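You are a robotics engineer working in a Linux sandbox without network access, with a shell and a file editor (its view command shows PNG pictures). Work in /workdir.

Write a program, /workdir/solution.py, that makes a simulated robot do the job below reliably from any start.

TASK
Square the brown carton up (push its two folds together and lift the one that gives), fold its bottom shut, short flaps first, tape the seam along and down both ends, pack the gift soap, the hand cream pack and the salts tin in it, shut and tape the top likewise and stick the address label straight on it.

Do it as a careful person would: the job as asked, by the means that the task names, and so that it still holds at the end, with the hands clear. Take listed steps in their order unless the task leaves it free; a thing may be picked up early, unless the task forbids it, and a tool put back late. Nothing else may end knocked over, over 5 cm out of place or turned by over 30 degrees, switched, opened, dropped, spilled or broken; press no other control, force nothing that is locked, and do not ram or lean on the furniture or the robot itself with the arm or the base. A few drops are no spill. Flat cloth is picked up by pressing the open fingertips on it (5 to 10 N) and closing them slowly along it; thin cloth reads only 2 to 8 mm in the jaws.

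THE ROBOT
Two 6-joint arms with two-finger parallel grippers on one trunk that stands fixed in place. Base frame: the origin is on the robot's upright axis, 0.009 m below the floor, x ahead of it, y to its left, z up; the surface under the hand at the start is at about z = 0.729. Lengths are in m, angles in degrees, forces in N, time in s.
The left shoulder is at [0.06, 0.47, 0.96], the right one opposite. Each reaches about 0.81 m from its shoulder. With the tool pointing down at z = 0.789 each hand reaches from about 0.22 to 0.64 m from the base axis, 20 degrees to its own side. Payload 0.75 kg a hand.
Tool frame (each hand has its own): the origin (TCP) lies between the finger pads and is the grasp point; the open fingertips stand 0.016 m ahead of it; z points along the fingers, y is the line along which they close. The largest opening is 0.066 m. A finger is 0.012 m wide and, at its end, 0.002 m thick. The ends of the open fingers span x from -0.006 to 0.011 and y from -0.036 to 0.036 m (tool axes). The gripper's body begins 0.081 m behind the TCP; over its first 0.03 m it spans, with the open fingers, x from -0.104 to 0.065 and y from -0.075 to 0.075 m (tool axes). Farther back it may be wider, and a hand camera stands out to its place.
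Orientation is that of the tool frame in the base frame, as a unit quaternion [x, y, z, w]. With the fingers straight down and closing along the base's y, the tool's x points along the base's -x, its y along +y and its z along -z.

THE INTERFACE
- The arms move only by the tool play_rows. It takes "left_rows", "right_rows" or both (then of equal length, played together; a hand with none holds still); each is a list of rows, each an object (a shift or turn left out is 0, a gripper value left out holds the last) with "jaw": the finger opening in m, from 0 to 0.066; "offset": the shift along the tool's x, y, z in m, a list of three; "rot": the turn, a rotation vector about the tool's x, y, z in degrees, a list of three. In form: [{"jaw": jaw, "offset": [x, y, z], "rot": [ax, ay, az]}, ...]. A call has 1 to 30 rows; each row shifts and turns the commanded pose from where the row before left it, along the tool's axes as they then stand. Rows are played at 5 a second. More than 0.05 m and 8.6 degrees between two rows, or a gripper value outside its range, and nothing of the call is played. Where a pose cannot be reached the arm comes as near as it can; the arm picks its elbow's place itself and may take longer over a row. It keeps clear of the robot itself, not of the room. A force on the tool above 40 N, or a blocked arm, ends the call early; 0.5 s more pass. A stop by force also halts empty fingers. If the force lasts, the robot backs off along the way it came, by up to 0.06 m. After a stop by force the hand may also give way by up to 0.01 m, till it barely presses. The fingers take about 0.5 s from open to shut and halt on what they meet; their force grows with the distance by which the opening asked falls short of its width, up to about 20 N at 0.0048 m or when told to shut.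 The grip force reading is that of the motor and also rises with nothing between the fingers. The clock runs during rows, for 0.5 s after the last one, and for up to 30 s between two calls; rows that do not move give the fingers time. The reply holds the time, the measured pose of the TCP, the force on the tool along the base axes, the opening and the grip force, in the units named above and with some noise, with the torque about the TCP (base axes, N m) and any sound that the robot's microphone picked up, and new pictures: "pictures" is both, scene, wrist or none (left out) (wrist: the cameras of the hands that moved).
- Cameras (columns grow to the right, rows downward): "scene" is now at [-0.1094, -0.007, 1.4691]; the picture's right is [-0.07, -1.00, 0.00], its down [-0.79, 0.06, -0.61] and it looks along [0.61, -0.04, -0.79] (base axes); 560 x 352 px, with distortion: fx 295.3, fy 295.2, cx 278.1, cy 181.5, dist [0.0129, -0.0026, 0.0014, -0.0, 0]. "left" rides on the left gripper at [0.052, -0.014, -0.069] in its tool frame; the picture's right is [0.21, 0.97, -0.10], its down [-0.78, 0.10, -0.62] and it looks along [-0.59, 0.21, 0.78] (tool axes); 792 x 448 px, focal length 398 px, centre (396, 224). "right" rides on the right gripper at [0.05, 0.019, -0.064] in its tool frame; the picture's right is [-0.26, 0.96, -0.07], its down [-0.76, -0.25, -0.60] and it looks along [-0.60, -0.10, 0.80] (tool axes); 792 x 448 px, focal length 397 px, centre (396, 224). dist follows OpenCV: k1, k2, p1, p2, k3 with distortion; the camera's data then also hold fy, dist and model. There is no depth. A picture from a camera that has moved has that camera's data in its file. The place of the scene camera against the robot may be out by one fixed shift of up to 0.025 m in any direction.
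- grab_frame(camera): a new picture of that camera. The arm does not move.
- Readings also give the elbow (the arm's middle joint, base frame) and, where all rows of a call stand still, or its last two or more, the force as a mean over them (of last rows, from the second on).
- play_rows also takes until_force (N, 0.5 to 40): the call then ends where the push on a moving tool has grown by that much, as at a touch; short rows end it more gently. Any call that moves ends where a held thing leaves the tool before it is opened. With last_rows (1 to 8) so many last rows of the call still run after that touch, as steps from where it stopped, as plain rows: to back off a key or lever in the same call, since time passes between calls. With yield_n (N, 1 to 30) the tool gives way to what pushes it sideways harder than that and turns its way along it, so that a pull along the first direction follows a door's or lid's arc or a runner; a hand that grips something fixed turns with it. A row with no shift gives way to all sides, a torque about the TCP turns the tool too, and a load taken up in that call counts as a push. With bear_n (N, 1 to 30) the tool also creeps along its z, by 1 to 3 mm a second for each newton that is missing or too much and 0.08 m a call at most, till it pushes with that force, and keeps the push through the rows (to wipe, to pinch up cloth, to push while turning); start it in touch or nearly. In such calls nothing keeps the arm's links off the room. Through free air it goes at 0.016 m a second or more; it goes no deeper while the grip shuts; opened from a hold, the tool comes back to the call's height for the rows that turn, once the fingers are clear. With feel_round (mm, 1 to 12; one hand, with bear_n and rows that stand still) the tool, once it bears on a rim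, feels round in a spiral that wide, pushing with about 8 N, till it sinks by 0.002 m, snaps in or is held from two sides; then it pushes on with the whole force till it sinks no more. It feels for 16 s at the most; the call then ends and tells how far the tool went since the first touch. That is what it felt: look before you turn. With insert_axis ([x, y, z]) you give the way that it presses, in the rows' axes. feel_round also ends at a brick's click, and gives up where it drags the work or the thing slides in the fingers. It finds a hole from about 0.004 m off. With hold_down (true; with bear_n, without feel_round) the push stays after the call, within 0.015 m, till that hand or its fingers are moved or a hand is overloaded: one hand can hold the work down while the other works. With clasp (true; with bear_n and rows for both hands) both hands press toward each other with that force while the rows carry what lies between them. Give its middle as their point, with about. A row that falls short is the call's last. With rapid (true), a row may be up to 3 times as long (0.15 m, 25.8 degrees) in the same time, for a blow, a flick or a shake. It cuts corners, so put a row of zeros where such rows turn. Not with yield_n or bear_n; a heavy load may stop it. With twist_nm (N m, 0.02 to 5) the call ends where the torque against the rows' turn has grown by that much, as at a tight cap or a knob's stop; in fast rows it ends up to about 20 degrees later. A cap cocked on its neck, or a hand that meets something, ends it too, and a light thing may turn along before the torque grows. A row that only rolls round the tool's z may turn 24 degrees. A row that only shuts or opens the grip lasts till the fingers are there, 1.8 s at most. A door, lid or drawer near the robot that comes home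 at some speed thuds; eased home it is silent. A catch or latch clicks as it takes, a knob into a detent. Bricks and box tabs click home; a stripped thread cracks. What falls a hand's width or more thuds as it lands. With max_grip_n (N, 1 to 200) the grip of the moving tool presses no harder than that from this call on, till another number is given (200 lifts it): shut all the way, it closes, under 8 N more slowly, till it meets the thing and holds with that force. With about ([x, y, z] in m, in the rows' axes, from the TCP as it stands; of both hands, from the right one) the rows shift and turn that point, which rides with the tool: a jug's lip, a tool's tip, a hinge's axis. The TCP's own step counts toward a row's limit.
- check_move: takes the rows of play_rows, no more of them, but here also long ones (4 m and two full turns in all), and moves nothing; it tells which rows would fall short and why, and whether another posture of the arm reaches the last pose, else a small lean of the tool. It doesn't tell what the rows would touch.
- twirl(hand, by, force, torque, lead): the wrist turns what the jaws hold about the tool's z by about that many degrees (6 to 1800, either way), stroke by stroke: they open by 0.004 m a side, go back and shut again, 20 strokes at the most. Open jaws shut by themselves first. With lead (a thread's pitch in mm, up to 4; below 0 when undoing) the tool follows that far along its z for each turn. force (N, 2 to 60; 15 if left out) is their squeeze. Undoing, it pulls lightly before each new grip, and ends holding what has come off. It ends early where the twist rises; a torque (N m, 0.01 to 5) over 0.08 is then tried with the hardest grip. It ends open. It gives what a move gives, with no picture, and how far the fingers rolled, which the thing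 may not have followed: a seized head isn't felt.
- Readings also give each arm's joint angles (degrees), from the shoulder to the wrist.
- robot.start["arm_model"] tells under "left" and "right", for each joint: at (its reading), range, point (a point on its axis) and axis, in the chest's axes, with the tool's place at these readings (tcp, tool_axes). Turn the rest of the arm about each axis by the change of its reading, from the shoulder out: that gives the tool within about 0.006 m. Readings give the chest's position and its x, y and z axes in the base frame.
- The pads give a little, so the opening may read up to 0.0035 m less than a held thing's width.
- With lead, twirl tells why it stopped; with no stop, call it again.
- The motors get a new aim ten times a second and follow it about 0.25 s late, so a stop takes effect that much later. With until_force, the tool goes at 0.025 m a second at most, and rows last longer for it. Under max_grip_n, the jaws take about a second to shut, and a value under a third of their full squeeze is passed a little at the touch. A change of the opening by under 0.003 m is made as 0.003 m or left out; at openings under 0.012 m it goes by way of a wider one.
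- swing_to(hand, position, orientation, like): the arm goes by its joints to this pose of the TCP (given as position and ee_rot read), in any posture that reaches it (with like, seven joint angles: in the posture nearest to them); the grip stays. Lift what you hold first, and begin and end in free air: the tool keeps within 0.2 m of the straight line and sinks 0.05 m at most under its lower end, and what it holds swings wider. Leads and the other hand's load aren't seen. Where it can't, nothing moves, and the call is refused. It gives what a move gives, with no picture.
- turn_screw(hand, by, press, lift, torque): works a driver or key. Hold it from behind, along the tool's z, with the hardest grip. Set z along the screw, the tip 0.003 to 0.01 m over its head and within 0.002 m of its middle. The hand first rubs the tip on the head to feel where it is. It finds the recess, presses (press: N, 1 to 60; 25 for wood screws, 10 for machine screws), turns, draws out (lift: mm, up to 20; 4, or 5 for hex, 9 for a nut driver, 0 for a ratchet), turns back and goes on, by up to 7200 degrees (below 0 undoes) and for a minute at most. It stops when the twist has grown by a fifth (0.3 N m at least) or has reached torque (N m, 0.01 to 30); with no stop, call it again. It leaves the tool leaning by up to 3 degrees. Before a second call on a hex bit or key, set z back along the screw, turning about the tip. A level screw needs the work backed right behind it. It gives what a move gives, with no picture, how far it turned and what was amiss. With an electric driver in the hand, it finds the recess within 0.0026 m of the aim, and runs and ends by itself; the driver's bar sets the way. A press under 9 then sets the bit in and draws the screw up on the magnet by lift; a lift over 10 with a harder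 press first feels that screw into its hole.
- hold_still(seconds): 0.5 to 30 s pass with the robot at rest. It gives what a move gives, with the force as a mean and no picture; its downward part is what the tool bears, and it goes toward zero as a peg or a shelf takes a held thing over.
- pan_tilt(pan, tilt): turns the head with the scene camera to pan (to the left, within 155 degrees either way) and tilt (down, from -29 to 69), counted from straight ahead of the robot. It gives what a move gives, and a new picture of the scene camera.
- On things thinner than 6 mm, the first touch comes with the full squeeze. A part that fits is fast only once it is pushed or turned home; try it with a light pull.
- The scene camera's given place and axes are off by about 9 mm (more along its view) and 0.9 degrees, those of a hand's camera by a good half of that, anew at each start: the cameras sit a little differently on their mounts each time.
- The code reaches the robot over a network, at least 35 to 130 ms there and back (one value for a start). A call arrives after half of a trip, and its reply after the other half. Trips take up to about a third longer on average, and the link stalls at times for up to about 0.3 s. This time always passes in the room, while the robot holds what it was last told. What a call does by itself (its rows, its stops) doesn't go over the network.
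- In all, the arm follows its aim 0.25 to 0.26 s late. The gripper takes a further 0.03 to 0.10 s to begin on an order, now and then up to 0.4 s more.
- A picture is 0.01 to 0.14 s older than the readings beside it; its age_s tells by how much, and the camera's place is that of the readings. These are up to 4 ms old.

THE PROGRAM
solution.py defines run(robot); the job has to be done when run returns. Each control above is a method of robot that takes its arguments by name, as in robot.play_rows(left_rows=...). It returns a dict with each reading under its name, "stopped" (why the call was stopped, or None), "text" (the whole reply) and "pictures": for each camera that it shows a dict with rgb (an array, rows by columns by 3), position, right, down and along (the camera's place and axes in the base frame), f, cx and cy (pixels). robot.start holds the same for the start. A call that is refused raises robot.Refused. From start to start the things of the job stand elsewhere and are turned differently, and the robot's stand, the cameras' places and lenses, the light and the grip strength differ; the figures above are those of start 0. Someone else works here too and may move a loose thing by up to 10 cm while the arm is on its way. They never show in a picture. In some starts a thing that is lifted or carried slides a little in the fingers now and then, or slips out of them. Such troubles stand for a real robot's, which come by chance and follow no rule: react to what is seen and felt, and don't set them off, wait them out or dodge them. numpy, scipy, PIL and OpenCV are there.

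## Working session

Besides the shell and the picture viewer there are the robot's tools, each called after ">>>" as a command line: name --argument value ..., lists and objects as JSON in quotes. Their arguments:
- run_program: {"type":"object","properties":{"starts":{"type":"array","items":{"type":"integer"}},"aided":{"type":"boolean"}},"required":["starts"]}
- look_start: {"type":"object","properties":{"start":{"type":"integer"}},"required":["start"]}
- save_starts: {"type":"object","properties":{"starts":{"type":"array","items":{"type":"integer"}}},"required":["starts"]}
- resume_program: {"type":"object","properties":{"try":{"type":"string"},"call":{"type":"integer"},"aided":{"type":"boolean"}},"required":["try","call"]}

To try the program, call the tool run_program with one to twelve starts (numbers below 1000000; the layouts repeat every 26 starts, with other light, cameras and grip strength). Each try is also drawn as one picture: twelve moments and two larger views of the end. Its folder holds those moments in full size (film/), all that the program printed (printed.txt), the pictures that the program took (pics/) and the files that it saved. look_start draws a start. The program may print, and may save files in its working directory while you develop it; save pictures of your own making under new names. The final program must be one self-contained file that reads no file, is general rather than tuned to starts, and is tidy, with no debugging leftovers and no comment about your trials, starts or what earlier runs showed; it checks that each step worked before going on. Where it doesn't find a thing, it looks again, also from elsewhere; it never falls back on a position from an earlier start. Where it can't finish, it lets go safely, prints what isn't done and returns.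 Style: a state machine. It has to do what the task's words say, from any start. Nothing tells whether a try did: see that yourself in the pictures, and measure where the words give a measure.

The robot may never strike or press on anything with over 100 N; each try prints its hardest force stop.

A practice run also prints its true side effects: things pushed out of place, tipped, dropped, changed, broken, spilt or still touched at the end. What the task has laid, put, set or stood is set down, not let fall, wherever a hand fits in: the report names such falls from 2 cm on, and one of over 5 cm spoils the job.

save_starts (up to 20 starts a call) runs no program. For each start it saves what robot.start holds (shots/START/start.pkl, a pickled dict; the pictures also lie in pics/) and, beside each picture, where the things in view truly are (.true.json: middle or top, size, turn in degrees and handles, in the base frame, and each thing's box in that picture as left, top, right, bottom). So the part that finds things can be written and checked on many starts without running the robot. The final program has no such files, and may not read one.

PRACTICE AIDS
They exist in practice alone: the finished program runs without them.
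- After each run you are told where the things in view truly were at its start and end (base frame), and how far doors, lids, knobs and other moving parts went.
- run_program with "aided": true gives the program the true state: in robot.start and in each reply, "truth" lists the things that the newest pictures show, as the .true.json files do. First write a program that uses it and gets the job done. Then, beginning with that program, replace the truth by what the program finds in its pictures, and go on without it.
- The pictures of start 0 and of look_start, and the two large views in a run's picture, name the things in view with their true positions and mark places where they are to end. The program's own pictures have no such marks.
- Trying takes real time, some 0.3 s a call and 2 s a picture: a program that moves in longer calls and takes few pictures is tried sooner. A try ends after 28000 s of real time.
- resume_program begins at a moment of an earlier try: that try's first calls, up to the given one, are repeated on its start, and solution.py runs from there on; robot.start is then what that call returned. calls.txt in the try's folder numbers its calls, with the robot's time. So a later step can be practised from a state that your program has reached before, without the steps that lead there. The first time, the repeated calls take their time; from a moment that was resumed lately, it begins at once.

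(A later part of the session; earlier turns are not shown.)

```bash
cd /workdir && cat src/60_job.py
```

```text
# ---------------------------------------------------------------- the job

BEST_REACHED = vec(0.39, -0.02, 0)
PIVOT_POSTURE = vec(50, 0, 140, 0, -30, 0)
GOODS_GRIP = 8.0
SHORT_FLAP_YAW, TAPING_YAW = -60.0, -22.0
WALL_GRASP = pose((0, -SHORT / 2 - CARD / 2, 0.047), tool_axes(-EZ, EY))
GUN_GRASP, GUN_WAY_OUT = pose((-0.036, -0.018, -0.006), tool_axes(lean(EX, 40), -EY)), vec(0.033, 0, -0.058)
LABEL_PINCH, LABEL_WAY, LABEL_PLACE = vec(-0.047, -0.02, 0), level(78), vec(0.01, -0.033, 0)
LEVEL_POSTURE = vec(0, 20, 130, -30, -75, 90)
GUN_WEIGHT, GUN_BESIDE, TAPE_END = 3.5, (0, -0.2, 0.06), 0.046
OUTER, INNER = 1, -1
FOLDING_PATH = ((-0.002, 0.058, 2), (0.014, 0.056, 5), (0.028, 0.05, 5.5), (0.04, 0.038, 5), (0.046, 0.02, 4), (0.054, 0.002, 4))
# For each of the goods: where the hand lets it go in the carton, which way the fingers slant and how much.
BERTHS = {TIN: (-0.064, -0.036, -129, 35), SOAP: (0.049, -0.016, -61, 25), CREAM: (-0.012, -0.016, -61, 25)}
STEPS = ("squaring the carton up", "shutting and taping its bottom", "packing the goods", "shutting and taping the top",
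         "sticking the label on", "putting the tape gun back")
AFTER_TROUBLE = {"tape": "take_gun", "return_gun": "check_tape", "take_good": "check_goods", "put_good": "check_goods", "lay_label": "press_label",
                 **dict.fromkeys(("square_up", "stand_up", "fold_short_flaps", "fold_long_flaps", "hold_shut", "turn_over"), "review")}


def rest_pose(hand):
    return pose((0.3, 0.55 * SIDE[hand], 1.05), tool_axes(-EZ, EY))


def fingertip(hand, which):
    """The tip of an open hand's finger that is farther from (OUTER) or nearer to (INNER) the other hand."""
    return TIP + which * SIDE[hand] * OPEN / 2 * EY


def facing(hand, inward, slant):
    return tool_axes(lean(inward, slant), -SIDE[hand] * inward)


def at_flap(hand, hinge, inward, up, along=0.0, slant=28.0):
    """The inner fingertip at a place in the frame of a flap's hinge, with the hand leaning away from the carton."""
    T = hinge @ placed(vec(inward, along, up), facing(hand, EX, slant), fingertip(hand, INNER))
    return within_reach(hand, T, fingertip(hand, INNER))


def on_top(top, x, y, z, way, slant):
    """Both fingertips over a place on the carton's top, the fingers slanting the given way."""
    return top @ placed(vec(x, y, z), tool_axes(lean(level(way), slant), level(way + 90)), TIP + 0.006 * EX)


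class Job:
    """The state machine: each state is a method that does one step, checks it and names the next state."""

    def __init__(self, robot):
        self.arms = Arms(robot)
        self.eyes = Eyes(self.arms)
        self.table = 0.725
        self.carton = self.tray = self.board = self.gun = self.gun_home = None
        self.gun_in_hand, self.roller_miss = inverse(GUN_GRASP), np.zeros(3)
        self.maybe = []  # how else the carton may stand, while it is being moved
        self.goods, self.packed, self.taken_from = {}, [], None
        self.visits, self.troubles, self.steps_done = collections.Counter(), 0, 0
        self.state = "calibrate"

    def work(self):
        while self.state and self.troubles < 16 and self.visits[self.state] < 16:
            enter(self)  #D
            self.visits[self.state] += 1
            try:
                self.state = getattr(self, self.state)()
            except Trouble as trouble:
                print(f"{self.state}: {trouble}")
                DEV.trouble()  #D
                self.troubles += 1
                self.state = self.recover()
        if self.state:
            self.give_up()

    # ------------------------------------------------------------ trouble

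    def recover(self):
        """Takes the hands off the work, except one that keeps the flaps down, and names the state to go on with."""
        arms, state = self.arms, self.state
        gun, good = arms["right"].holds(0.015), arms["left"].holds(0.022)
        for hand, keep in (("right", gun or state == "bring_label"), ("left", good))[:1 if state in ("take_gun", "tape") else 2]:
            with contextlib.suppress(Trouble):
                if not keep:
                    arms.grip(hand, min(OPEN, arms[hand].opening + 0.015), rows=2, max_grip_n=200)
                T = arms[hand].aim
                rise = max(0.05, self.table + (0.36 if keep and gun else 0.23) - T[2, 3])
                arms.move({hand: [within_reach(hand, shifted(T, up * EZ)) for up in np.linspace(0.02, rise, 5)]}, speed=0.08, push={hand: NO_PUSH})
            with contextlib.suppress(Trouble):
                arms.swing(hand, shifted(arms[hand].aim, 0.01 * EZ), arms[hand].aim_joints)
        return "return_gun" if gun else "put_good" if good else AFTER_TROUBLE.get(state, state)

    def review(self):
        """Sees how the carton has come to rest."""
        self.stand_back()
        carton = self.see_carton("left", "right")
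        if not carton.upright:
            return "stand_up" if carton.angle > 78 else "square_up" if carton.angle > 12 else "make_room"
        if carton.flaps[LOWER, LEFT] > 45 and self.next_good():
            return "take_good"
        folds = self.see_carton("left", "right", flaps=(LEFT, RIGHT, FAR, NEAR)).flaps[UPPER]
        return "check_tape" if folds[[LEFT, RIGHT]].min() > 75 else "fold_long_flaps" if folds[[FAR, NEAR]].min() > 68 else "fold_short_flaps"

    def give_up(self):
        with contextlib.suppress(Trouble):
            if self.arms["right"].holds(0.015):
                self.return_gun()
            if self.arms["left"].holds(0.022):
                self.arms.glide({"left": within_reach("left", shifted(self.taken_from, 0.09 * EZ))})
                self.arms.move({"left": self.taken_from}, speed=0.04)
        self.state = None
        self.recover()
        print("Not done:", ", ".join(STEPS[self.steps_done:]))

    # ------------------------------------------------------------ looking

    def look(self, *cameras):
        return [self.eyes.look(camera) for camera in cameras]

    def look_down(self, spots):
        """Brings the hands' cameras over places on the table, from another side after each trouble."""
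        self.arms.glide({hand: self.watching(hand, vec(*spot[:2], self.table), 0.0, (0.06, 0.13, 0.0)[self.troubles % 3], 0.4)
                         for hand, spot in spots.items()}, jaws=dict.fromkeys(spots, OPEN))

    def see_carton(self, *hands, flaps=()):
        views = self.look(*hands, "scene")
        best = lambda places: max((find_carton(views, like, places(like.place)) for like in [self.carton] + self.maybe), key=lambda fit: fit[1])
        carton, support = best(lambda place: [place])
        if support < 0.58:
            carton, support = best(lambda place: around(place, 0.11, (-12, 0, 12)))
        if support < 0.45:
            raise Trouble("the carton is not as it should be")
        for side in flaps:
            carton.flaps[UPPER, side] = find_fold(views, carton, side)
        self.carton, self.maybe = carton, []
        DEV.carton(support)  #D
        return carton

    def confirm_carton(self):
        """A last look before the hands touch it."""
        before = self.carton
        if np.linalg.norm(self.see_carton("left", "right").middle - before.middle) > 0.008:
            raise Trouble("the carton has been moved")
        self.carton = before

    def see_good(self, name):
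        """Seeks one of the goods beside the carton: on its usual face, else on the others."""
        views, (length, width, height), (good, best) = self.look("left", "scene"), USUAL_SIZE[name], (None, 0.0)
        for k, size in enumerate([(length, width, height), (length, height, width), (width, height, length)][:2 if name == TIN else 3]):
            if best < 0.7:
                found, support = find_good(views, name, size, vec(0.45, 0.36, self.table + 0.004), (0.54, 0.64), k > 0)
                if support > best + 0.05:
                    good, best = found, support
        if best < 0.35:
            raise Trouble(f"the {name} is not to be seen")
        self.goods[name] = good
        DEV.found(name, good.place, best, good.size)  #D
        return good

    def see_gun(self):
        views = self.look("right", "scene")
        place, _, support = locate(views, gun_shape, [] if self.gun is None else [self.gun], (0.006, 0.006, 0.001, 2))
        if support < 0.7:
            place, _, support = max((place, _, support), find_gun(views, self.table), key=lambda fit: fit[2])
        if support < 0.55:
            raise Trouble("the tape gun is not to be seen")
        self.gun = place
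        DEV.found("red tape gun", place, support)  #D

    def see_held_gun(self):
        views = self.look("right", "scene")
        for view in views:
            view.hidden[:] = 0
        held, support = find_held_gun(views, self.arms["right"].pose, self.gun_in_hand)
        DEV.keep["held"] = held, support  #D
        return held if support > 0.4 else self.gun_in_hand

    def see_board(self):
        views, spread = self.look("right", "scene"), (0.012, 0.012, 0.001, 3)
        place, _, support = locate(views, board_shape, [self.board.place], spread)
        if support < 0.65:
            place, _, support = locate(views, board_shape, around(self.board.place, 0.11, (-10, 0, 10), 0.035), spread)
        if support < 0.45:
            raise Trouble("the tape board is not to be seen")
        self.board.place = place
        DEV.found("tape board", place, support)  #D

    # ------------------------------------------------------------ moves that several states use

    def watching(self, hand, target, origin=0.25, distance=0.35, height=0.38):
        """A pose beside and above a point, from which the hand's camera sees it beyond the gap between the fingers."""
        toward = unit((target - vec(origin, 0.47 * SIDE[hand], 0)) * (1, 1, 0))
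        camera = self.eyes.on_tool[hand][:3, 3]
        p = vec(*(target - distance * toward)[:2], self.table + height)
        axes = tool_axes(target - p, np.cross(EZ, toward)) @ tool_axes(TIP - 0.028 * EX - camera, EY).T
        options = (placed(p, turn(target - p, roll) @ axes, camera) for roll in sorted(range(-90, 91, 15), key=abs))
        return next((T for T in options if postures(hand, T, 25)), rest_pose(hand))

    def stand_back(self, *hands):
        hands = hands or SIDE
        self.arms.glide({hand: self.watching(hand, self.carton.middle) for hand in hands}, pace=6.0, jaws=dict.fromkeys(hands, OPEN))

    def work_place(self, best=BEST_REACHED, elbow_room=0.233):
        """Where the standing carton, and the hands beside it, have room between the tray and the tape board."""
        outline = np.mgrid[-1:1:9j, -1:1:9j, 0:0:1j].reshape(3, -1).T * (LONG / 2, SHORT / 2, 0)
        outline = np.vstack([outline @ turn(EZ, -yaw) for yaw in (SHORT_FLAP_YAW, TAPING_YAW)])
        across = level(TAPING_YAW + 90)

        def merit(p):
            room = min(self.board.gap(p + outline) - 0.005, self.tray.gap(p + outline) - 0.005, self.tray.gap(p + 0.17 * across) - 0.01,
                       np.linalg.norm((p - 0.185 * across - apply(self.gun, ROLL))[:2]) - ROLL_RADIUS - 0.02,
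                       *[good.gap(p + elbow_room * across) - 0.025 for name, good in self.goods.items() if name not in self.packed])
            return min(room, 0.02) - 0.2 * np.linalg.norm(p - best)

        return max((best + vec(x, y, 0) for x in np.linspace(-0.02, 0.02, 5) for y in np.linspace(-0.03, 0.08, 23)), key=merit)

    def calibrate(self):
        for hand in SIDE:
            self.arms.swing(hand, rest_pose(hand))
        self.arms.call("pan_tilt", pan=0, tilt=50)
        scene, views = self.eyes.look("scene"), []
        for hand in SIDE:
            for q in SURVEY_POSTURES + vec(3, 0, 0, 0, 0, 8) * (self.visits["calibrate"] - 1):
                self.arms.swing(hand, forward(hand, q), like=q)
                self.arms.wait(0.5)
                views.append(self.eyes.look(hand))
            self.arms.swing(hand, rest_pose(hand))
        points = self.eyes.calibrate(views, scene, self.table)
        self.table = np.median(points[np.argsort(np.linalg.norm(points - (0.43, 0, self.table), axis=1))[:400], 2]) - 0.011
        carton = find_flat_carton([scene] + views[::3], self.table)[0]
        carton, support = find_carton(views, carton, [carton.place])
        if support < 0.5:
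            raise Trouble("the flat carton is not to be seen")
        DEV.log("table", fmt(self.table - carton.middle[2] + 0.0065, 1, 1e3), "%.2f" % support)  #D
        self.carton, self.table = carton, carton.middle[2] - 0.0065
        DEV.gauge()  #D
        return "survey"

    def survey(self):
        """Finds the goods, their tray, the tape gun and its board."""
        self.look_down({"left": (0.42, 0.38), "right": (0.43, -0.34)})
        for name in BERTHS:
            self.see_good(name)
        place, size, support = find_tray(self.look("left", "scene"), vec(*np.median([good.middle for good in self.goods.values()], 0)[:2], self.table + 0.006))
        if support < 0.6:
            raise Trouble("the tray is not to be seen")
        self.tray = Block(place, (*(size + 0.007), TRAY_SIZE[2]))
        DEV.found("order tray", place, support)  #D
        self.see_gun()
        self.board = Block(self.gun @ inverse(GUN_ON_BOARD), BOARD_SIZE)
        self.see_board()
        return "make_room"

    # ------------------------------------------------------------ squaring the carton up

    def make_room(self):
        """Slides the flat carton till it lies straight and near, and a finger fits beside each fold."""
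        arms = self.arms
        self.stand_back()
        carton = self.see_carton("left", "right")
        yaw = heading(carton.place[:, 0])
        straight = turn(EZ, np.clip(yaw, 88, 91) - yaw)
        along, half = straight @ carton.place[:3, 0], straight @ (carton.corners()[0] - carton.middle)
        edge = np.outer(np.linspace(-1, 1, 11), (TALL / 2 + FLAP) * np.cross(along, EZ))

        def merit(middle):
            left, right = middle + half, middle - half
            room = min(self.tray.gap(left) - 0.02, self.tray.gap(left + edge), self.board.gap(right) - 0.008, self.board.gap(right + edge) + 0.005,
                       np.linalg.norm((right - 0.015 * along - apply(self.gun, ROLL))[:2]) - ROLL_RADIUS - 0.03,
                       *[good.gap(left + 0.02 * along) - 0.028 for good in self.goods.values()])
            return min(room, 0.009) - 0.08 * np.linalg.norm(middle - carton.middle) - 0.4 * max(0.0, abs(middle[0] - 0.43) - 0.01)

        goal = max((carton.middle + vec(x, y, 0) for x in np.linspace(-0.1, 0.1, 21) for y in np.linspace(-0.06, 0.06, 25)), key=merit)
        DEV.log("shift", fmt(goal - carton.middle, 0, 1e3), "%.0f" % yaw)  #D
        if merit(goal) < merit(carton.middle) + 0.004 and 85 < yaw < 96 or self.visits["make_room"] > 3:
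            return "square_up"
        tips = {hand: vec(*carton.middle[:2], self.table + 0.011) + SIDE[hand] * 0.115 * level(yaw) for hand in SIDE}
        down = {hand: placed(tips[hand], facing(hand, -SIDE[hand] * level(yaw), 8), TIP) for hand in SIDE}
< truncated lines 277-547 >
..._top(top, -0.03, 0.06, 0.02, -90, 50)]})
        arms.move({"left": on_top(top, -0.03, 0.06, 0, -90, 50)}, speed=0.04)
        arms.press({"left": -14 * EZ})
        DEV.st("aside"); DEV.snap("left", "aside")  #D
        self.roller_miss[2] = 0.0
        for x, tilt in ((-0.035, 25), (-0.06, 45), (-0.085, 52), (-0.102, 57)):
            roll(x, ROLLER_RADIUS, tilt, (-0.5, 0, -7))
        roll(-wall - 0.01, 0.014, 57)
        roll(-wall - 0.005, -0.01, 57, tolerance=0.004)
        for z, force in ((-0.008, 4), (-0.012, 7), (-0.026, 7), (-0.038, 7)):
            roll(-wall, z, 57, (force, 0, 0))
        roll(-wall, -TAPE_END, 57, (7, 0, 0), tolerance=0.004)
        roll(-wall, -TAPE_END + 0.004, 45, (6, 0, 0))
        roll(-wall - 0.02, -TAPE_END + 0.004, 38)
        arms.move({"right": [at((-wall - 0.02, 0, -0.02), 40), at((-wall - 0.015, -0.14, 0.04), 40)]}, speed=0.06)
        DEV.st("taped")  #D
        return "return_gun"

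    def return_gun(self):
        arms = self.arms
        arms.move({"left": shifted(arms["left"].aim, vec(0, 0.05, 0.06))}, speed=0.08, push={"left": NO_PUSH}, jaws={"left": OPEN})
        down = self.gun @ inverse(self.gun_in_hand)
        arms.move({"right": self.gun_at(GUN_BESIDE, 15)})
        arms.glide({"right": shifted(down, 0.15 * EZ)}, push={"right": self.gun_load(down)})
        self.gun_in_hand = self.see_held_gun()
        down = self.gun @ inverse(self.gun_in_hand)
        arms.move({"right": shifted(down, 0.05 * EZ)}, speed=0.08)
        arms.move({"right": down}, speed=0.03)
        arms.press({"right": NO_PUSH})
        arms.grip("right", 0.05, rows=2)
        arms.move({"right": [down @ pose(GUN_WAY_OUT), shifted(down, 0.15 * EZ)]}, speed=0.08)
        return "check_tape"

    def check_tape(self):
        """Sees that the flaps stay shut and that the tape runs all along the seam and down both ends."""
        self.stand_back()
        carton = self.see_carton("left", "right", flaps=(LEFT, RIGHT))
        if carton.flaps[UPPER, [LEFT, RIGHT]].min() < 70:
            return "fold_long_flaps"
        carton.flaps[UPPER] = 90
        views = self.look("left", "scene")
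        self.arms.glide({"right": self.watching("right", carton.middle, 0.7, 0.3, 0.26)})
        bare = bare_length(views + self.look("right"), carton)
        self.stand_back("right")
        DEV.log("bare", bare)  #D
        if bare > 0.015:
            self.arms.glide({"left": self.astride(0.035, 0.07)}, jaws={"left": 0.055})
            self.hold_flaps()
            return "take_gun"
        self.steps_done = 4 if self.packed else 2
        return "take_label" if self.packed else "turn_over"

    # ------------------------------------------------------------ packing

    def turn_over(self):
        """Clasps the long walls and rolls the carton onto its bottom: the left hand turns it, the right one is the pivot."""
        arms = self.arms
        self.stand_back()
        carton = self.see_carton("left", "right")
        across = carton.place[:3, 1]
        start = carton.middle - 0.015 * EZ
        end = self.work_place(vec(0.38, 0.005, 0), 0.18) + (self.table + TALL / 2 + CARD + 0.015) * EZ
        high = vec(*end[:2], self.table + 0.185)

        def clasp(middle, gap, dip, roll):
            poses = {}
            for hand, slant, spun in (("left", dip, roll), ("right", 28, 180)):
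                out = SIDE[hand] * across
                axes = turn(np.cross(out, EZ), slant) @ turn(across, spun) @ tool_axes(-out, np.cross(EZ, out))
                poses[hand] = placed(middle + (SHORT / 2 + CARD + gap + 0.007 * sin(slant)) * out, axes, TIP)
            return poses

        arms.glide(clasp(start + 0.1 * EZ, 0.04, 20, 0), like={"right": PIVOT_POSTURE})
        arms.move(clasp(start, 0.012, 11, 0), speed=0.08, jaws={"left": OPEN, "right": 0.0})
        arms.settle("left", "right")
        self.confirm_carton()
        self.maybe = [Carton(pose(end - 0.015 * EZ, carton.place[:3, :3]), 180 - carton.angle, [[90] * 4, [0] * 4])]
        arms.move(clasp(start, -0.001, 11, 0), speed=0.02)
        arms.press({hand: -SIDE[hand] * 11 * across for hand in SIDE}, rows=6)
        DEV.st("clasp"); DEV.state("")  #D
        arms.move(clasp(start + 0.02 * EZ, -0.001, 6, 0), speed=0.04)
        arms.move(clasp(high, -0.001, 0, 0), speed=0.05)
        DEV.st("lift"); DEV.state("")  #D
        for roll in (-90, -180):
            arms.move(clasp(high, -0.001, 0, roll), turning=30)
            DEV.st("roll")  #D
        arms.move(clasp(end + 0.02 * EZ, -0.001, 9, -180), speed=0.05)
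        DEV.st("low"); DEV.state("")  #D
        arms.move(clasp(end - 0.004 * EZ, -0.001, 9, -180), speed=0.03)
        arms.press(dict.fromkeys(SIDE, NO_PUSH), rows=6)
        DEV.st("down"); DEV.state("")  #D
        arms.move(clasp(end + 0.02 * EZ, 0.025, 12, -180), speed=0.05)
        arms.move(clasp(end + 0.16 * EZ, 0.07, 30, -180), jaws={"right": OPEN})
        self.carton, self.maybe = self.maybe[0], [carton]
        return "review"

    def next_good(self):
        return next((name for name in BERTHS if name not in self.packed), None)

    def take_good(self):
        """Picks the next of the goods up, with a last look from just above it."""
        arms, name = self.arms, self.next_good()
        self.stand_back()
        self.see_carton("left", "right")
        self.look_down({"left": self.goods[name].middle})
        good, *_ = [self.see_good(other) for other in BERTHS if other not in self.packed]
        grasp = self.grasp_of(name)
        arms.glide({"left": within_reach("left", shifted(grasp, 0.09 * EZ))})
        arms.move({"left": shifted(grasp, 0.035 * EZ)}, speed=0.08)
        arms.settle("left")
        shift = self.shift_of(name)
        if shift is None:
            arms.move({"left": within_reach("left", shifted(grasp, 0.15 * EZ))})
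            return "take_good"
        grasp = self.taken_from = shifted(grasp, shift)
        arms.move({"left": [shifted(grasp, 0.03 * EZ), grasp]}, speed=0.03)
        opening = arms.grip("left", 0.0, rows=3, max_grip_n=GOODS_GRIP)
        DEV.good(name, "shut")  #D
        if abs(opening - good.size[1]) > 0.007:
            raise Trouble(f"the fingers have not closed on the {name}")
        arms.move({"left": [shifted(grasp, 0.03 * EZ), within_reach("left", shifted(grasp, 0.09 * EZ))]}, speed=0.08, push={"left": EZ})
        self.check_held(name)
        return "put_good"

    def shift_of(self, name):
        """How far one of the goods is from where it was seen; None if it has been moved away."""
        views, good = self.look("left"), self.goods[name]
        shape = lambda T: good_shape(name, shifted(T, -good.size[2] / 2 * EZ), good.size, good.lying)
        place, _, support = locate(views, shape, [good.place], (0.002, 0.002, 0.0005, 1), merit=lambda found: filling(views, [views[0].tint(*HUE[name])], found))
        DEV.log("shift", fmt(place[:3, 3] - good.middle, 1, 1e3), "%.2f" % support)  #D
        return place[:3, 3] - good.middle if support > 0.45 else None

    def check_held(self, name):
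        if self.arms["left"].opening < self.goods[name].size[1] - 0.01:
            raise Trouble(f"the {name} has slipped out of the fingers")

    def put_good(self):
        """Sets it down in the carton. The hand slants so that its body passes between the flaps."""
        arms, name = self.arms, self.next_good()
        x, y, way, slant = BERTHS[name]

        def at(x_share, y_share, up):
            floor = pose((*self.carton.middle[:2], self.table + 2 * CARD + self.goods[name].size[2]), self.carton.place[:3, :3])
            return floor @ pose((x_share * x, y_share * y, up), tool_axes(lean(level(way), slant), level(way + 90)))

        arms.glide({"left": shifted(at(0, 1, 0.22), 0.25 * EY)})
        self.see_carton("right")
        self.check_held(name)
        arms.glide({"left": within_reach("left", at(0.5, 0.3, 0.2))})
        arms.move({"left": [at(0.6, 0.3, 0.155), at(0.7, 0.9, 0.13), at(0.85, 0.9, 0.09), at(0.95, 0.9, 0.045)]}, speed=0.06)
        arms.settle("left", tolerance=0.002)
        DEV.good(name, "in"); DEV.st("")  #D
        arms.move({"left": at(1, 1, 0)}, speed=0.03, push={"left": NO_PUSH})
        DEV.good(name, "down"); DEV.st(""); DEV.state("", ["left"])  #D
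        self.check_held(name)
        arms.grip("left", min(OPEN, arms["left"].opening + 0.012), rows=2)
        self.packed.append(name)
        arms.move({"left": [at(1, 1, 0.03), at(0.85, 1, 0.09), within_reach("left", at(0.6, 1, 0.19))]}, speed=0.07)
        arms.grip("left", OPEN, max_grip_n=200)
        DEV.good(name, "left")  #D
        return "take_good" if self.next_good() else "check_goods"

    def check_goods(self):
        """Looks into the carton, and beside it for what does not show there."""
        self.look_down({"left": self.carton.middle})
        views, floor = self.look("left"), vec(*self.carton.middle[:2], self.table + 2 * CARD)
        inside = {name: find_good(views, name, good.size, floor, (0.16, 0.12), good.lying) for name, good in self.goods.items()}
        for name, (good, support) in inside.items(): DEV.found(name, good.place, support, good.size)  #D
        self.packed = [name for name in BERTHS if inside[name][1] > (0.15 if name in self.packed else 0.5)]
        if self.next_good():
            return "take_good"
        self.steps_done = 3
        return "fold_short_flaps"

    def grasp_of(self, name):
        """The grasp near the top of one of the goods that is best to reach and keeps the fingers off the others."""
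        good, options = self.goods[name], []
        others = [other for other_name, other in self.goods.items() if other is not good and other_name not in self.packed]
        tin, slant = name == TIN and not good.lying, BERTHS[name][3]
        for side, skew, less in itertools.product(range(0, 360, 30 if tin else 180), (0, -10, 10), (0, 14)):
            way = heading(good.place[:, 0]) + side
            p = good.middle + (good.size[2] / 2 - 0.004) * EZ + (-0.006 if tin else 0.004) * level(way)
            T = pose(p, tool_axes(lean(level(way + skew), slant - less), level(way + skew + 90)))
            room = min([other.gap(apply(T, [TIP + 0.04 * EY, TIP - 0.04 * EY])) for other in others] + [0.015, trunk_gap(T) - 0.01])
            for low, high in zip(postures("left", T, 4), postures("left", shifted(T, 0.09 * EZ), 4)):
                options.append((min(joint_margin(low) + 25, abs(low[4]), abs(high[4]), 25) + 2000 * room - 0.02 * abs(low[5]) - abs(skew) - 0.7 * less, T))
        if not options:
            raise Trouble(f"the {name} is out of reach")
        return max(options, key=lambda option: option[0])[1]

    # ------------------------------------------------------------ the label

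    def take_label(self):
        """Pinches the corner that overhangs the feeder and peels the label off."""
        arms = self.arms
        self.look_down({"right": self.board.middle})
        self.see_board()
        label = self.board.place @ LABEL_ON_BOARD
        at = lambda back, shift=0: label @ placed(LABEL_PINCH + shift - back * LABEL_WAY, tool_axes(lean(LABEL_WAY, 72), EZ), TIP)
        arms.glide({"right": at(0.05, 0.08 * EZ)}, like={"right": LEVEL_POSTURE}, jaws={"right": 0.03})
        DEV.snap("right", "high")  #D
        arms.move({"right": at(0.04, 0.004 * EZ)}, speed=0.06)
        arms.settle("right")
        DEV.snap("right", "hover")  #D
        arms.move({"right": at(0)}, speed=0.03)
        arms.grip("right", 0.0, rows=3)
        arms.move({"right": [at(0, shift) for shift in ((-0.01, 0, 0.01), (-0.02, 0, 0.04), (-0.02, 0, 0.12))]}, speed=0.04)
        DEV.label("up")  #D
        return "bring_label"

    def with_label(self, up, pitch, back=0.0):
        return self.carton.top() @ placed(LABEL_PLACE + LABEL_PINCH + up * EZ - back * LABEL_WAY, turn(EY, pitch) @ tool_axes(LABEL_WAY, EZ), TIP)

    def bring_label(self):
        arms, at = self.arms, self.with_label
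        self.stand_back("left")
        self.see_carton("left")
        arms.glide({"right": at(0.13, 12, 0.04)}, like={"right": LEVEL_POSTURE})
        arms.move({"right": [at(0.09, 12), at(0.06, 10)]}, speed=0.06)
        arms.settle("right")
        DEV.label("hover")  #D
        return "lay_label"

    def lay_label(self):
        """Lays the label along the right flap, far end first; the left hand holds it while the right one lets go."""
        arms, at = self.arms, self.with_label
        wiping = lambda x, z=0.0: on_top(self.carton.top(), *(LABEL_PLACE + (x, 0, z)), -70, 45)
        arms.move({"right": [at(0.035, 10, -0.003), at(0.012, 20)]}, speed=0.02)
        DEV.label("low")  #D
        arms.glide({"left": wiping(0.045, 0.08)}, jaws={"left": 0.0})
        arms.move({"left": wiping(0.045)}, speed=0.04)
        arms.press({"left": -6 * EZ})
        arms.move({"left": wiping(-0.005)}, speed=0.02)
        arms.play({"right": [at(0.019, 20)] * 3}, jaws={"right": 0.016})
        arms.move({"right": shifted(at(0.014, 20), -0.04 * EY)}, speed=0.015)
        arms.move({"right": [shifted(at(0.014, 20), away) for away in ((0.02, -0.08, 0.05), (0.06, -0.14, 0.13))]}, speed=0.08)
        arms.move({"left": wiping(-0.056)}, speed=0.02)
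        arms.move({"left": wiping(-0.056, 0.08)}, speed=0.06, push={"left": NO_PUSH})
        return "press_label"

    def press_label(self):
        """Sees where the label has come to lie, and dabs it down all over."""
        arms = self.arms
        self.stand_back()
        top = self.see_carton("left", "right").top()
        label, _, support = find_label(self.look("left", "right", "scene"), top)
        DEV.found("address label", label, support)  #D
        if support < 0.6:
            return "take_label" if self.visits["take_label"] < 3 else self.give_up()
        over = lambda x, y, z: on_top(top, *apply(inverse(top) @ label, (x, y, 0))[:2], z, -70, 45)
        arms.glide({"left": over(0, 0, 0.08)}, jaws={"left": 0.0})
        for x, y in itertools.product((0.01, 0.03, 0.05, -0.01, -0.03, -0.05), (0.024, -0.024)):
            arms.move({"left": [over(x, y, 0.008), over(x, y, 0.001)]}, speed=0.07, least=2)
            arms.press({"left": -6 * EZ}, rows=3)
            arms.move({"left": [over(x, y, 0.001), over(x, y, 0.009)]}, least=2, push={"left": NO_PUSH})
        arms.move({"left": shifted(arms["left"].aim, 0.08 * EZ)}, speed=0.08)
        DEV.label("end")  #D
        skew = abs(wrap(heading(label[:, 0]) - heading(top[:, 0]), 90))
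        if skew > 10:
            print(f"Not done: the label is {skew:.0f} degrees from straight")
        self.steps_done = 5
        return "tidy_up"

    def tidy_up(self):
        self.stand_back()
        if self.gun_home is not None and np.linalg.norm((self.gun - self.gun_home)[:3, 3]) > 0.02:
            self.slide_gun(self.gun_home)
            return "tidy_up"
        return None


def run(robot):
    Job(robot).work()
```

```bash
cd /workdir && sed -n 275,550p src/60_job.py
```

```text
        tips = {hand: vec(*carton.middle[:2], self.table + 0.011) + SIDE[hand] * 0.115 * level(yaw) for hand in SIDE}
        down = {hand: placed(tips[hand], facing(hand, -SIDE[hand] * level(yaw), 8), TIP) for hand in SIDE}
        slid = {hand: placed(goal, straight, carton.middle) @ down[hand] for hand in SIDE}
        arms.glide({hand: within_reach(hand, shifted(down[hand], 0.08 * EZ)) for hand in SIDE}, jaws=dict.fromkeys(SIDE, 0.0))
        arms.move({hand: within_reach(hand, down[hand], reach=0.59) for hand in SIDE}, speed=0.06)
        arms.press(dict.fromkeys(SIDE, -4 * EZ))
        arms.move(slid, speed=0.02, turning=8, point=TIP, push={hand: 1.5 * unit((slid[hand] - down[hand])[:3, 3] + 1e-6) - 4 * EZ for hand in SIDE})
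        DEV.st("slid"); DEV.state("")  #D
        arms.press(dict.fromkeys(SIDE, -3 * EZ))
        arms.move({hand: within_reach(hand, shifted(slid[hand], 0.08 * EZ)) for hand in SIDE}, push=dict.fromkeys(SIDE, NO_PUSH))
        carton.place = placed(goal, straight, carton.middle) @ carton.place
        return "make_room"

    def square_up(self):
        """Pushes the two folds together, lifts the right one and bends the creases past square so that they stay."""
        arms = self.arms
        self.stand_back()
        carton = self.see_carton("left", "right")
        corner, along, start = carton.corners()[0], level(heading(carton.place[:, 0])), max(2.0, carton.angle)
        travel, effort = np.clip(corner[1] - LONG / 2 + 0.2, 0.07, 0.14), min(1.4, 0.8 + 0.2 * self.visits["square_up"])
        slide = lambda angle: travel * (max(0.0, cos(angle)) - cos(start)) * along
        left_fold = lambda angle: vec(*corner[:2], self.table) + slide(angle)

        def left(angle, out=0.0, up=0.0025):
            roll, slant = np.interp(angle, (8, 17), (0, 90)), np.interp(angle, (40, 90), (0, 43))
            axes = turn(np.cross(EZ, along), slant) @ turn(EZ, roll) @ facing("left", -along, np.interp(angle, (17, 40), (16, 2)))
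            p = left_fold(angle) + out * along + (up + 0.035 * sin(slant) ** 2) * EZ
            return placed(p, axes, fingertip("left", OUTER) + 0.013 * EX)

        def right(angle, out=0.0, up=0.004):
            slant = np.interp(angle, (60, 95, 100), (14, 0, -8))
            p = left_fold(angle) - (LONG + SHORT * cos(angle) + out) * along + (SHORT * sin(angle) + up + OPEN * max(0.0, sin(-slant))) * EZ
            return within_reach("right", placed(p, facing("right", along, slant), fingertip("right", OUTER)), fingertip("right", OUTER), 0.59)

        def span():
            return math.dist(*[apply(arms[hand].pose, fingertip(hand, OUTER)) for hand in SIDE])

        def bend(angle, force, **options):
            self.maybe = [carton.sheared(rest, corner + slide(angle)) for rest in (2, 12, 25, 40, 60, 85)]
            arms.move({"left": left(angle), "right": right(angle)}, push={hand: -SIDE[hand] * force * along for hand in SIDE},
                      point=fingertip("left", OUTER), **options)
            DEV.st("a%d" % angle); DEV.lines[-1] += " span %.0f" % (1e3 * span())  #D

        arms.glide({"left": left(start, 0.006, 0.08), "right": right(start, 0.006, 0.09)})
        arms.move({"left": left(start, 0.006, 0.035), "right": right(start, 0.006, 0.035)})
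        self.confirm_carton()
        arms.move({"left": left(start, 0.006), "right": right(start, 0.006)}, speed=0.05)
        arms.settle("left", "right", tolerance=0.001)
        arms.move({"left": left(start), "right": right(start)}, speed=0.01)
        bend(start, 8 if start < 30 else 3, least=8)
        for angle, force in ((8, 16), (17, 15), (26, 13), (36, 10), (46, 7.5), (60, 5), (75, 3), (95, 2), (100, 1.5)):
            if angle > start:
                bend(angle, force * effort, speed=0.04, least=10 if angle < 10 else 1)
                if abs(span() - np.linalg.norm(LONG * EX + SHORT * level(angle)) - 0.008) > 0.018:
                    raise Trouble("the carton does not open between the fingers")
        arms.press({"left": NO_PUSH, "right": along - 6 * EZ})
        arms.move({"left": [left(100, 0.02, 0.06), left(70, 0.16, 0.2)]})
        DEV.st("alone")  #D
        arms.move({"right": [right(angle) for angle in (108, 117, 126, 135)]}, speed=0.04)
        DEV.st("over"); DEV.state("", ["right"])  #D
        arms.wait(12)
        arms.move({"right": [right(120, 0, 0.01), right(105, 0, 0.025), right(95, 0, 0.1)]}, speed=0.05, push={"right": NO_PUSH})
        self.carton = carton.sheared(92, corner + slide(92) - 0.012 * along)
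        return "review"

    def stand_up(self):
        """Pinches the upper wall and stands the open tube on its end."""
        arms, carton, self.steps_done = self.arms, self.carton, 1
        roof = pose(carton.corners()[1:3].mean(0), carton.place[:3, :3])

        def at(tilt, back):
            return roof @ pose((0, CARD / 2, -0.047 - back), turn(EX, tilt) @ tool_axes(EZ, -EY))

        arms.glide({"right": shifted(at(30, 0.11), 0.08 * EZ)}, jaws={"right": 0.05})
        arms.move({"right": [at(30, 0.11), at(27, 0.06), at(19, 0.025), at(8, -0.002)]}, speed=0.06)
        arms.play({"right": [at(0, 0)] * 5}, jaws={"right": 0.0})
        DEV.st("pinch"); DEV.state("", ["right"])  #D
        if not arms["right"].holds(0.0005):
            raise Trouble("the fingers have missed the wall")
        lying = at(0, 0) @ inverse(WALL_GRASP)
        standing = pose(self.work_place() + (self.table + FLAP + TALL / 2 + 0.001) * EZ, turn(EZ, SHORT_FLAP_YAW))
        self.maybe = [Carton(standing, 92)]
        way = [shifted(between(lying, standing, t), (0.05 - 0.03 * t + 0.05 * sin(180 * t)) * EZ) for t in np.linspace(0, 1, 9)]
        arms.move({"right": [within_reach("right", K @ WALL_GRASP, reach=0.59) for K in way]}, speed=0.08, turning=30, push={"right": EZ})
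        arms.move({"right": standing @ WALL_GRASP}, speed=0.03, push={"right": NO_PUSH})
        self.carton = self.maybe.pop()
        self.leave_wall()
        return "fold_short_flaps"

    def leave_wall(self):
        self.arms.grip("right", 0.04, rows=2)
        self.arms.move({"right": within_reach("right", shifted(self.arms["right"].aim, 0.13 * EZ))}, speed=0.08, jaws={"right": OPEN})

    def set_carton(self, yaw):
        """Looks at the open carton, and moves it by its right wall if it stands awry."""
        arms = self.arms
        for _ in range(3):
            self.stand_back()
            carton = self.see_carton("left", "right")
            goal = pose(self.work_place() + carton.middle[2] * EZ, turn(EZ, yaw))
            if np.linalg.norm(goal[:3, 3] - carton.middle) < 0.02 and abs(wrap(heading(carton.place[:, 0]) - yaw)) < 6:
                return carton
            grasp = shifted(carton.place @ WALL_GRASP, SHORT / 2 * cos(carton.angle) * carton.place[:3, 0])
            arms.glide({"right": within_reach("right", shifted(grasp, 0.13 * EZ))})
            arms.move({"right": grasp}, speed=0.07)
            arms.grip("right", 0.0, rows=2)
            end, self.maybe = goal @ inverse(carton.place) @ grasp, [Carton(goal, carton.angle, carton.flaps)]
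            arms.move({"right": [shifted(grasp, 0.004 * EZ), shifted(end, 0.004 * EZ), end]}, speed=0.05, turning=20)
            self.carton, self.maybe = self.maybe[0], [carton]
            self.leave_wall()
        raise Trouble("the carton does not stay where it is put")

    # ------------------------------------------------------------ folding an end shut

    def fold(self, hand, hinge, along):
        """Pushes a flap over while the other hand backs the carton up."""
        other, inward = OTHER[hand], hinge[:3, 0]
        for r, up, force in FOLDING_PATH:
            ahead, down = force * unit((up, r))
            self.arms.move({hand: at_flap(hand, hinge, r, up, along), other: self.arms[other].aim}, speed=0.03,
                           push={hand: ahead * inward - down * EZ, other: self.arms[other].push[2] * EZ - ahead * inward})
        DEV.st("folded"); DEV.state("")  #D

    def fold_short_flaps(self):
        """Folds both short flaps in, and on past level for a while, so that they spring back to about level."""
        arms = self.arms
        carton = self.set_carton(SHORT_FLAP_YAW)
        near, far = carton.hinge(NEAR), carton.hinge(FAR)
        left, right = lambda *place: at_flap("left", near, *place), lambda *place: at_flap("right", far, *place)
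        arms.glide({"left": left(-0.025, 0.1), "right": right(-0.025, 0.1)})
        self.confirm_carton()
        arms.move({"left": left(-0.015, 0.058), "right": [right(-0.02, 0.05), right(-0.014, -0.012), right(-0.006, -0.012)]}, speed=0.06)
        self.fold("left", near, 0.0)
        arms.move({"right": [right(-0.02, -0.005), right(-0.015, 0.058)]}, speed=0.08)
        self.fold("right", far, 0.0)
        deep = (0.05, -0.02), (0.045, -0.035), (0.04, -0.046), (0.033, -0.055)
        arms.move({"left": [left(*place) for place in deep[:2 if self.packed else 4]],
                   "right": [right(*place) for place in deep[:3 if self.packed else 4]]}, speed=0.04)
        DEV.st("over")  #D
        arms.wait(14)
        out = (0.05, -0.02), (0.04, 0.05), (0.02, 0.14)
        arms.move({"left": [left(*place) for place in out], "right": [right(*place) for place in out]}, speed=0.08, push=dict.fromkeys(SIDE, NO_PUSH))
        carton.flaps[UPPER, [FAR, NEAR]] = 85
        self.stand_back()
        folds = self.see_carton("left", "right", flaps=(FAR, NEAR)).flaps[UPPER, [FAR, NEAR]]
        return "fold_long_flaps" if folds.min() > 68 else "fold_short_flaps"

    def fold_long_flaps(self):
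        """For the first flap the right hand straddles the second: it backs the wall and keeps the near short flap down."""
        arms = self.arms
        carton = self.set_carton(TAPING_YAW)
        left, right = carton.hinge(LEFT), carton.hinge(RIGHT)
        straddle = lambda out, up: within_reach("right", right @ placed(vec(-CARD - out, 0.048, up), facing("right", EX, 3), TIP - 0.02 * EY))
        arms.glide({"left": at_flap("left", left, -0.025, 0.1, -0.035), "right": straddle(0.015, 0.1)}, jaws={"right": 0.04})
        self.confirm_carton()
        arms.move({"left": at_flap("left", left, -0.015, 0.058, -0.035), "right": [straddle(0.015, 0.04), straddle(0.01, -0.01), straddle(0, -0.01)]}, speed=0.06)
        DEV.st("ready")  #D
        self.fold("left", left, -0.035)
        arms.move({"right": [straddle(0.012, 0.0), straddle(0.015, 0.1)]}, speed=0.08)
        arms.move({"right": [at_flap("right", right, -0.025, 0.1), at_flap("right", right, -0.015, 0.058)]}, speed=0.08, jaws={"right": OPEN})
        self.fold("right", right, 0.0)
        return "hold_shut"

    def astride(self, y, z):
        return on_top(self.carton.top(), -0.077, y, z, -52, 37)

    def hold_flaps(self):
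        self.arms.move({"left": [self.astride(*place) for place in ((0.02, 0.04), (0.008, 0.02), (0, 0))]}, speed=0.04)
        self.arms.press({"left": -10 * EZ})
        DEV.st("left on"); DEV.state("")  #D

    def hold_shut(self):
        """The left hand takes both long flaps over, so that the right one is free for the tape gun."""
        arms = self.arms
        arms.move({"left": [at_flap("left", self.carton.hinge(LEFT), *place, -0.035) for place in ((0.04, 0.04), (0.01, 0.08))]}, speed=0.08, push={"left": NO_PUSH})
        arms.move({"left": self.astride(0.035, 0.07)}, jaws={"left": 0.055})
        self.hold_flaps()
        arms.move({"right": [at_flap("right", self.carton.hinge(RIGHT), *place) for place in ((0.04, 0.04), (-0.03, 0.1))]}, speed=0.08, push={"right": NO_PUSH})
        self.carton.flaps[UPPER] = 90
        return "take_gun"

    # ------------------------------------------------------------ taping

    def gun_load(self, tool, force=NO_PUSH):
        """The push that carries the gun and presses its roller on with a force."""
        lever = lambda point: apply(tool @ self.gun_in_hand, point) - tool[:3, 3]
        return np.r_[GUN_WEIGHT * EZ + force, np.cross(lever((0.01, 0, 0)), GUN_WEIGHT * EZ) + np.cross(lever(ROLLER), force)]

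    def gun_at(self, roller, tilt):
        """The tool pose that has the gun's roller at a place in the frame of the carton's top, nose down and tilted ahead."""
        nose = lean(EX, tilt)
        return self.carton.top() @ placed(vec(*roller), np.column_stack([nose, np.cross(-EY, nose), -EY]), ROLLER) @ inverse(self.gun_in_hand)

    def grip_gun(self, grasp, way_in, opening):
        """Comes to a grasp of the handle by poses in the gun's frame. Tells whether the gun stayed where it was seen."""
        arms, seen = self.arms, self.gun
        arms.glide({"right": seen @ shifted(grasp, 0.15 * EZ)})
        for k, T in enumerate([*way_in, grasp]):
            self.see_gun()
            if np.linalg.norm(apply(self.gun, HANDLE) - apply(seen, HANDLE)) > 0.008:
                arms.move({"right": [seen @ back for back in [*way_in[:k][::-1], shifted(grasp, 0.15 * EZ)]]})
                return False
            arms.move({"right": self.gun @ T}, speed=0.07, jaws={"right": opening})
        DEV.state("", ["right"])  #D
        if abs(arms.grip("right", 0.0, rows=3) - HANDLE_SIZE[1]) > 0.004:
            raise Trouble("the fingers have missed the gun's handle")
        return True

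    def slide_gun(self, goal):
        """Shifts the gun on its board, with the hand upright."""
        arms, grasp = self.arms, pose((-0.055, -0.018, 0), tool_axes(-EZ, EY))
        if self.grip_gun(grasp, [shifted(grasp, 0.05 * EZ)], 0.055):
            end = goal @ grasp
            arms.move({"right": [shifted(arms["right"].aim, 0.004 * EZ), shifted(end, 0.004 * EZ), end]}, speed=0.02)
            arms.grip("right", 0.055, rows=2)
            arms.move({"right": shifted(end, 0.14 * EZ)}, speed=0.08)
            self.gun = goal

    def roll(self, x, z, tilt, force=NO_PUSH, tolerance=1.0, speed=0.03):
        """Takes the roller to a place on the seam's line. Wrist and grip give, so the aim is corrected along the surface."""
        arms, top, goal, force = self.arms, self.carton.top(), vec(x, 0, z), vec(*force)
        error = lambda held: (apply(inverse(top) @ arms["right"].pose @ held, ROLLER) - goal) * (np.abs(force) < 2.5)
        for _ in range(5):
            T = self.gun_at(goal - self.roller_miss, tilt)
            arms.move({"right": T}, speed=speed, least=3, point=apply(self.gun_in_hand, ROLLER),
                      push={"right": self.gun_load(T, top[:3, :3] @ force)})
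            held = self.see_held_gun()
            DEV.gun("%.0f,%.0f,%d f%s miss %s" % (x * 1e3, z * 1e3, tilt, fmt(force[::2]), fmt(self.roller_miss, 0, 1e3)))  #D
            self.roller_miss = np.clip(self.roller_miss + 0.7 * error(held if force.any() else self.gun_in_hand), -0.03, 0.03)
            if not force.any():
                self.gun_in_hand = held
            if np.linalg.norm(error(held) * (1, 0.5, 1)) < tolerance:
                break

    def take_gun(self):
        arms = self.arms
        self.stand_back("right")
        self.see_carton("left", "right")
        room = trunk_gap(self.gun @ GUN_GRASP)
        if room < 0.008:
            self.gun_home = self.gun
            self.slide_gun(shifted(self.gun, (0.025 - room) * EX))
            return "take_gun"
        if not self.grip_gun(GUN_GRASP, [GUN_GRASP @ pose(share * GUN_WAY_OUT) for share in (1, 0.5)], 0.052):
            return "take_gun"
        grasp, self.gun_in_hand = self.gun @ GUN_GRASP, inverse(GUN_GRASP)
        arms.move({"right": shifted(grasp, 0.03 * EZ)}, speed=0.03, push={"right": self.gun_load(grasp)})
        arms.move({"right": shifted(grasp, 0.15 * EZ)}, speed=0.08)
        self.gun_in_hand = self.see_held_gun()
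        DEV.gun("up")  #D
        return "tape"

    def tape(self):
        """Rolls the tape up the far wall, along the seam and down the near wall, and cuts it."""
        arms, top, at, roll = self.arms, self.carton.top(), self.gun_at, self.roll
        wall = LONG / 2 + CARD + ROLLER_RADIUS
        self.roller_miss = np.zeros(3)
        arms.glide({"right": at(GUN_BESIDE, 15)}, push={"right": self.gun_load(at(GUN_BESIDE, 15))})
        self.gun_in_hand = self.see_held_gun()
        arms.move({"right": [at(p, 8) for p in ((0.07, -0.12, 0.045), (wall + 0.02, -0.02, 0.04), (wall + 0.018, 0, -0.02))]}, speed=0.08)
        roll(wall + 0.01, -0.03, 8)
        roll(wall + 0.006, -0.038, 8, tolerance=0.004)
        roll(wall, -0.038, 8, (-4, 0, 0), speed=0.007)
        roll(wall, -0.04, 8, (-6, 0, 0))
        roll(wall, -TAPE_END, 8, (-6, 0, 0), tolerance=0.004)
        for z in (-0.03, -0.018, -0.008):
            roll(wall, z, 8, (-6, 0, 2))
        roll(wall + 0.004, 0.02, 8)
        roll(0.102, 0.02, 8, tolerance=0.005)
        for x in (0.102, 0.075, 0.035, -0.005):
            roll(x, ROLLER_RADIUS, 7, (-0.5, 0, -7))
        arms.move({"left": shifted(arms["left"].aim, 0.02 * EZ)}, speed=0.04, push={"left": NO_PUSH})
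        arms.move({"left": [on_top(top, -0.075, 0.05, 0.02, -65, 45), on_top(top, -0.03, 0.06, 0.02, -90, 50)]})
        arms.move({"left": on_top(top, -0.03, 0.06, 0, -90, 50)}, speed=0.04)
        arms.press({"left": -14 * EZ})
        DEV.st("aside"); DEV.snap("left", "aside")  #D
```

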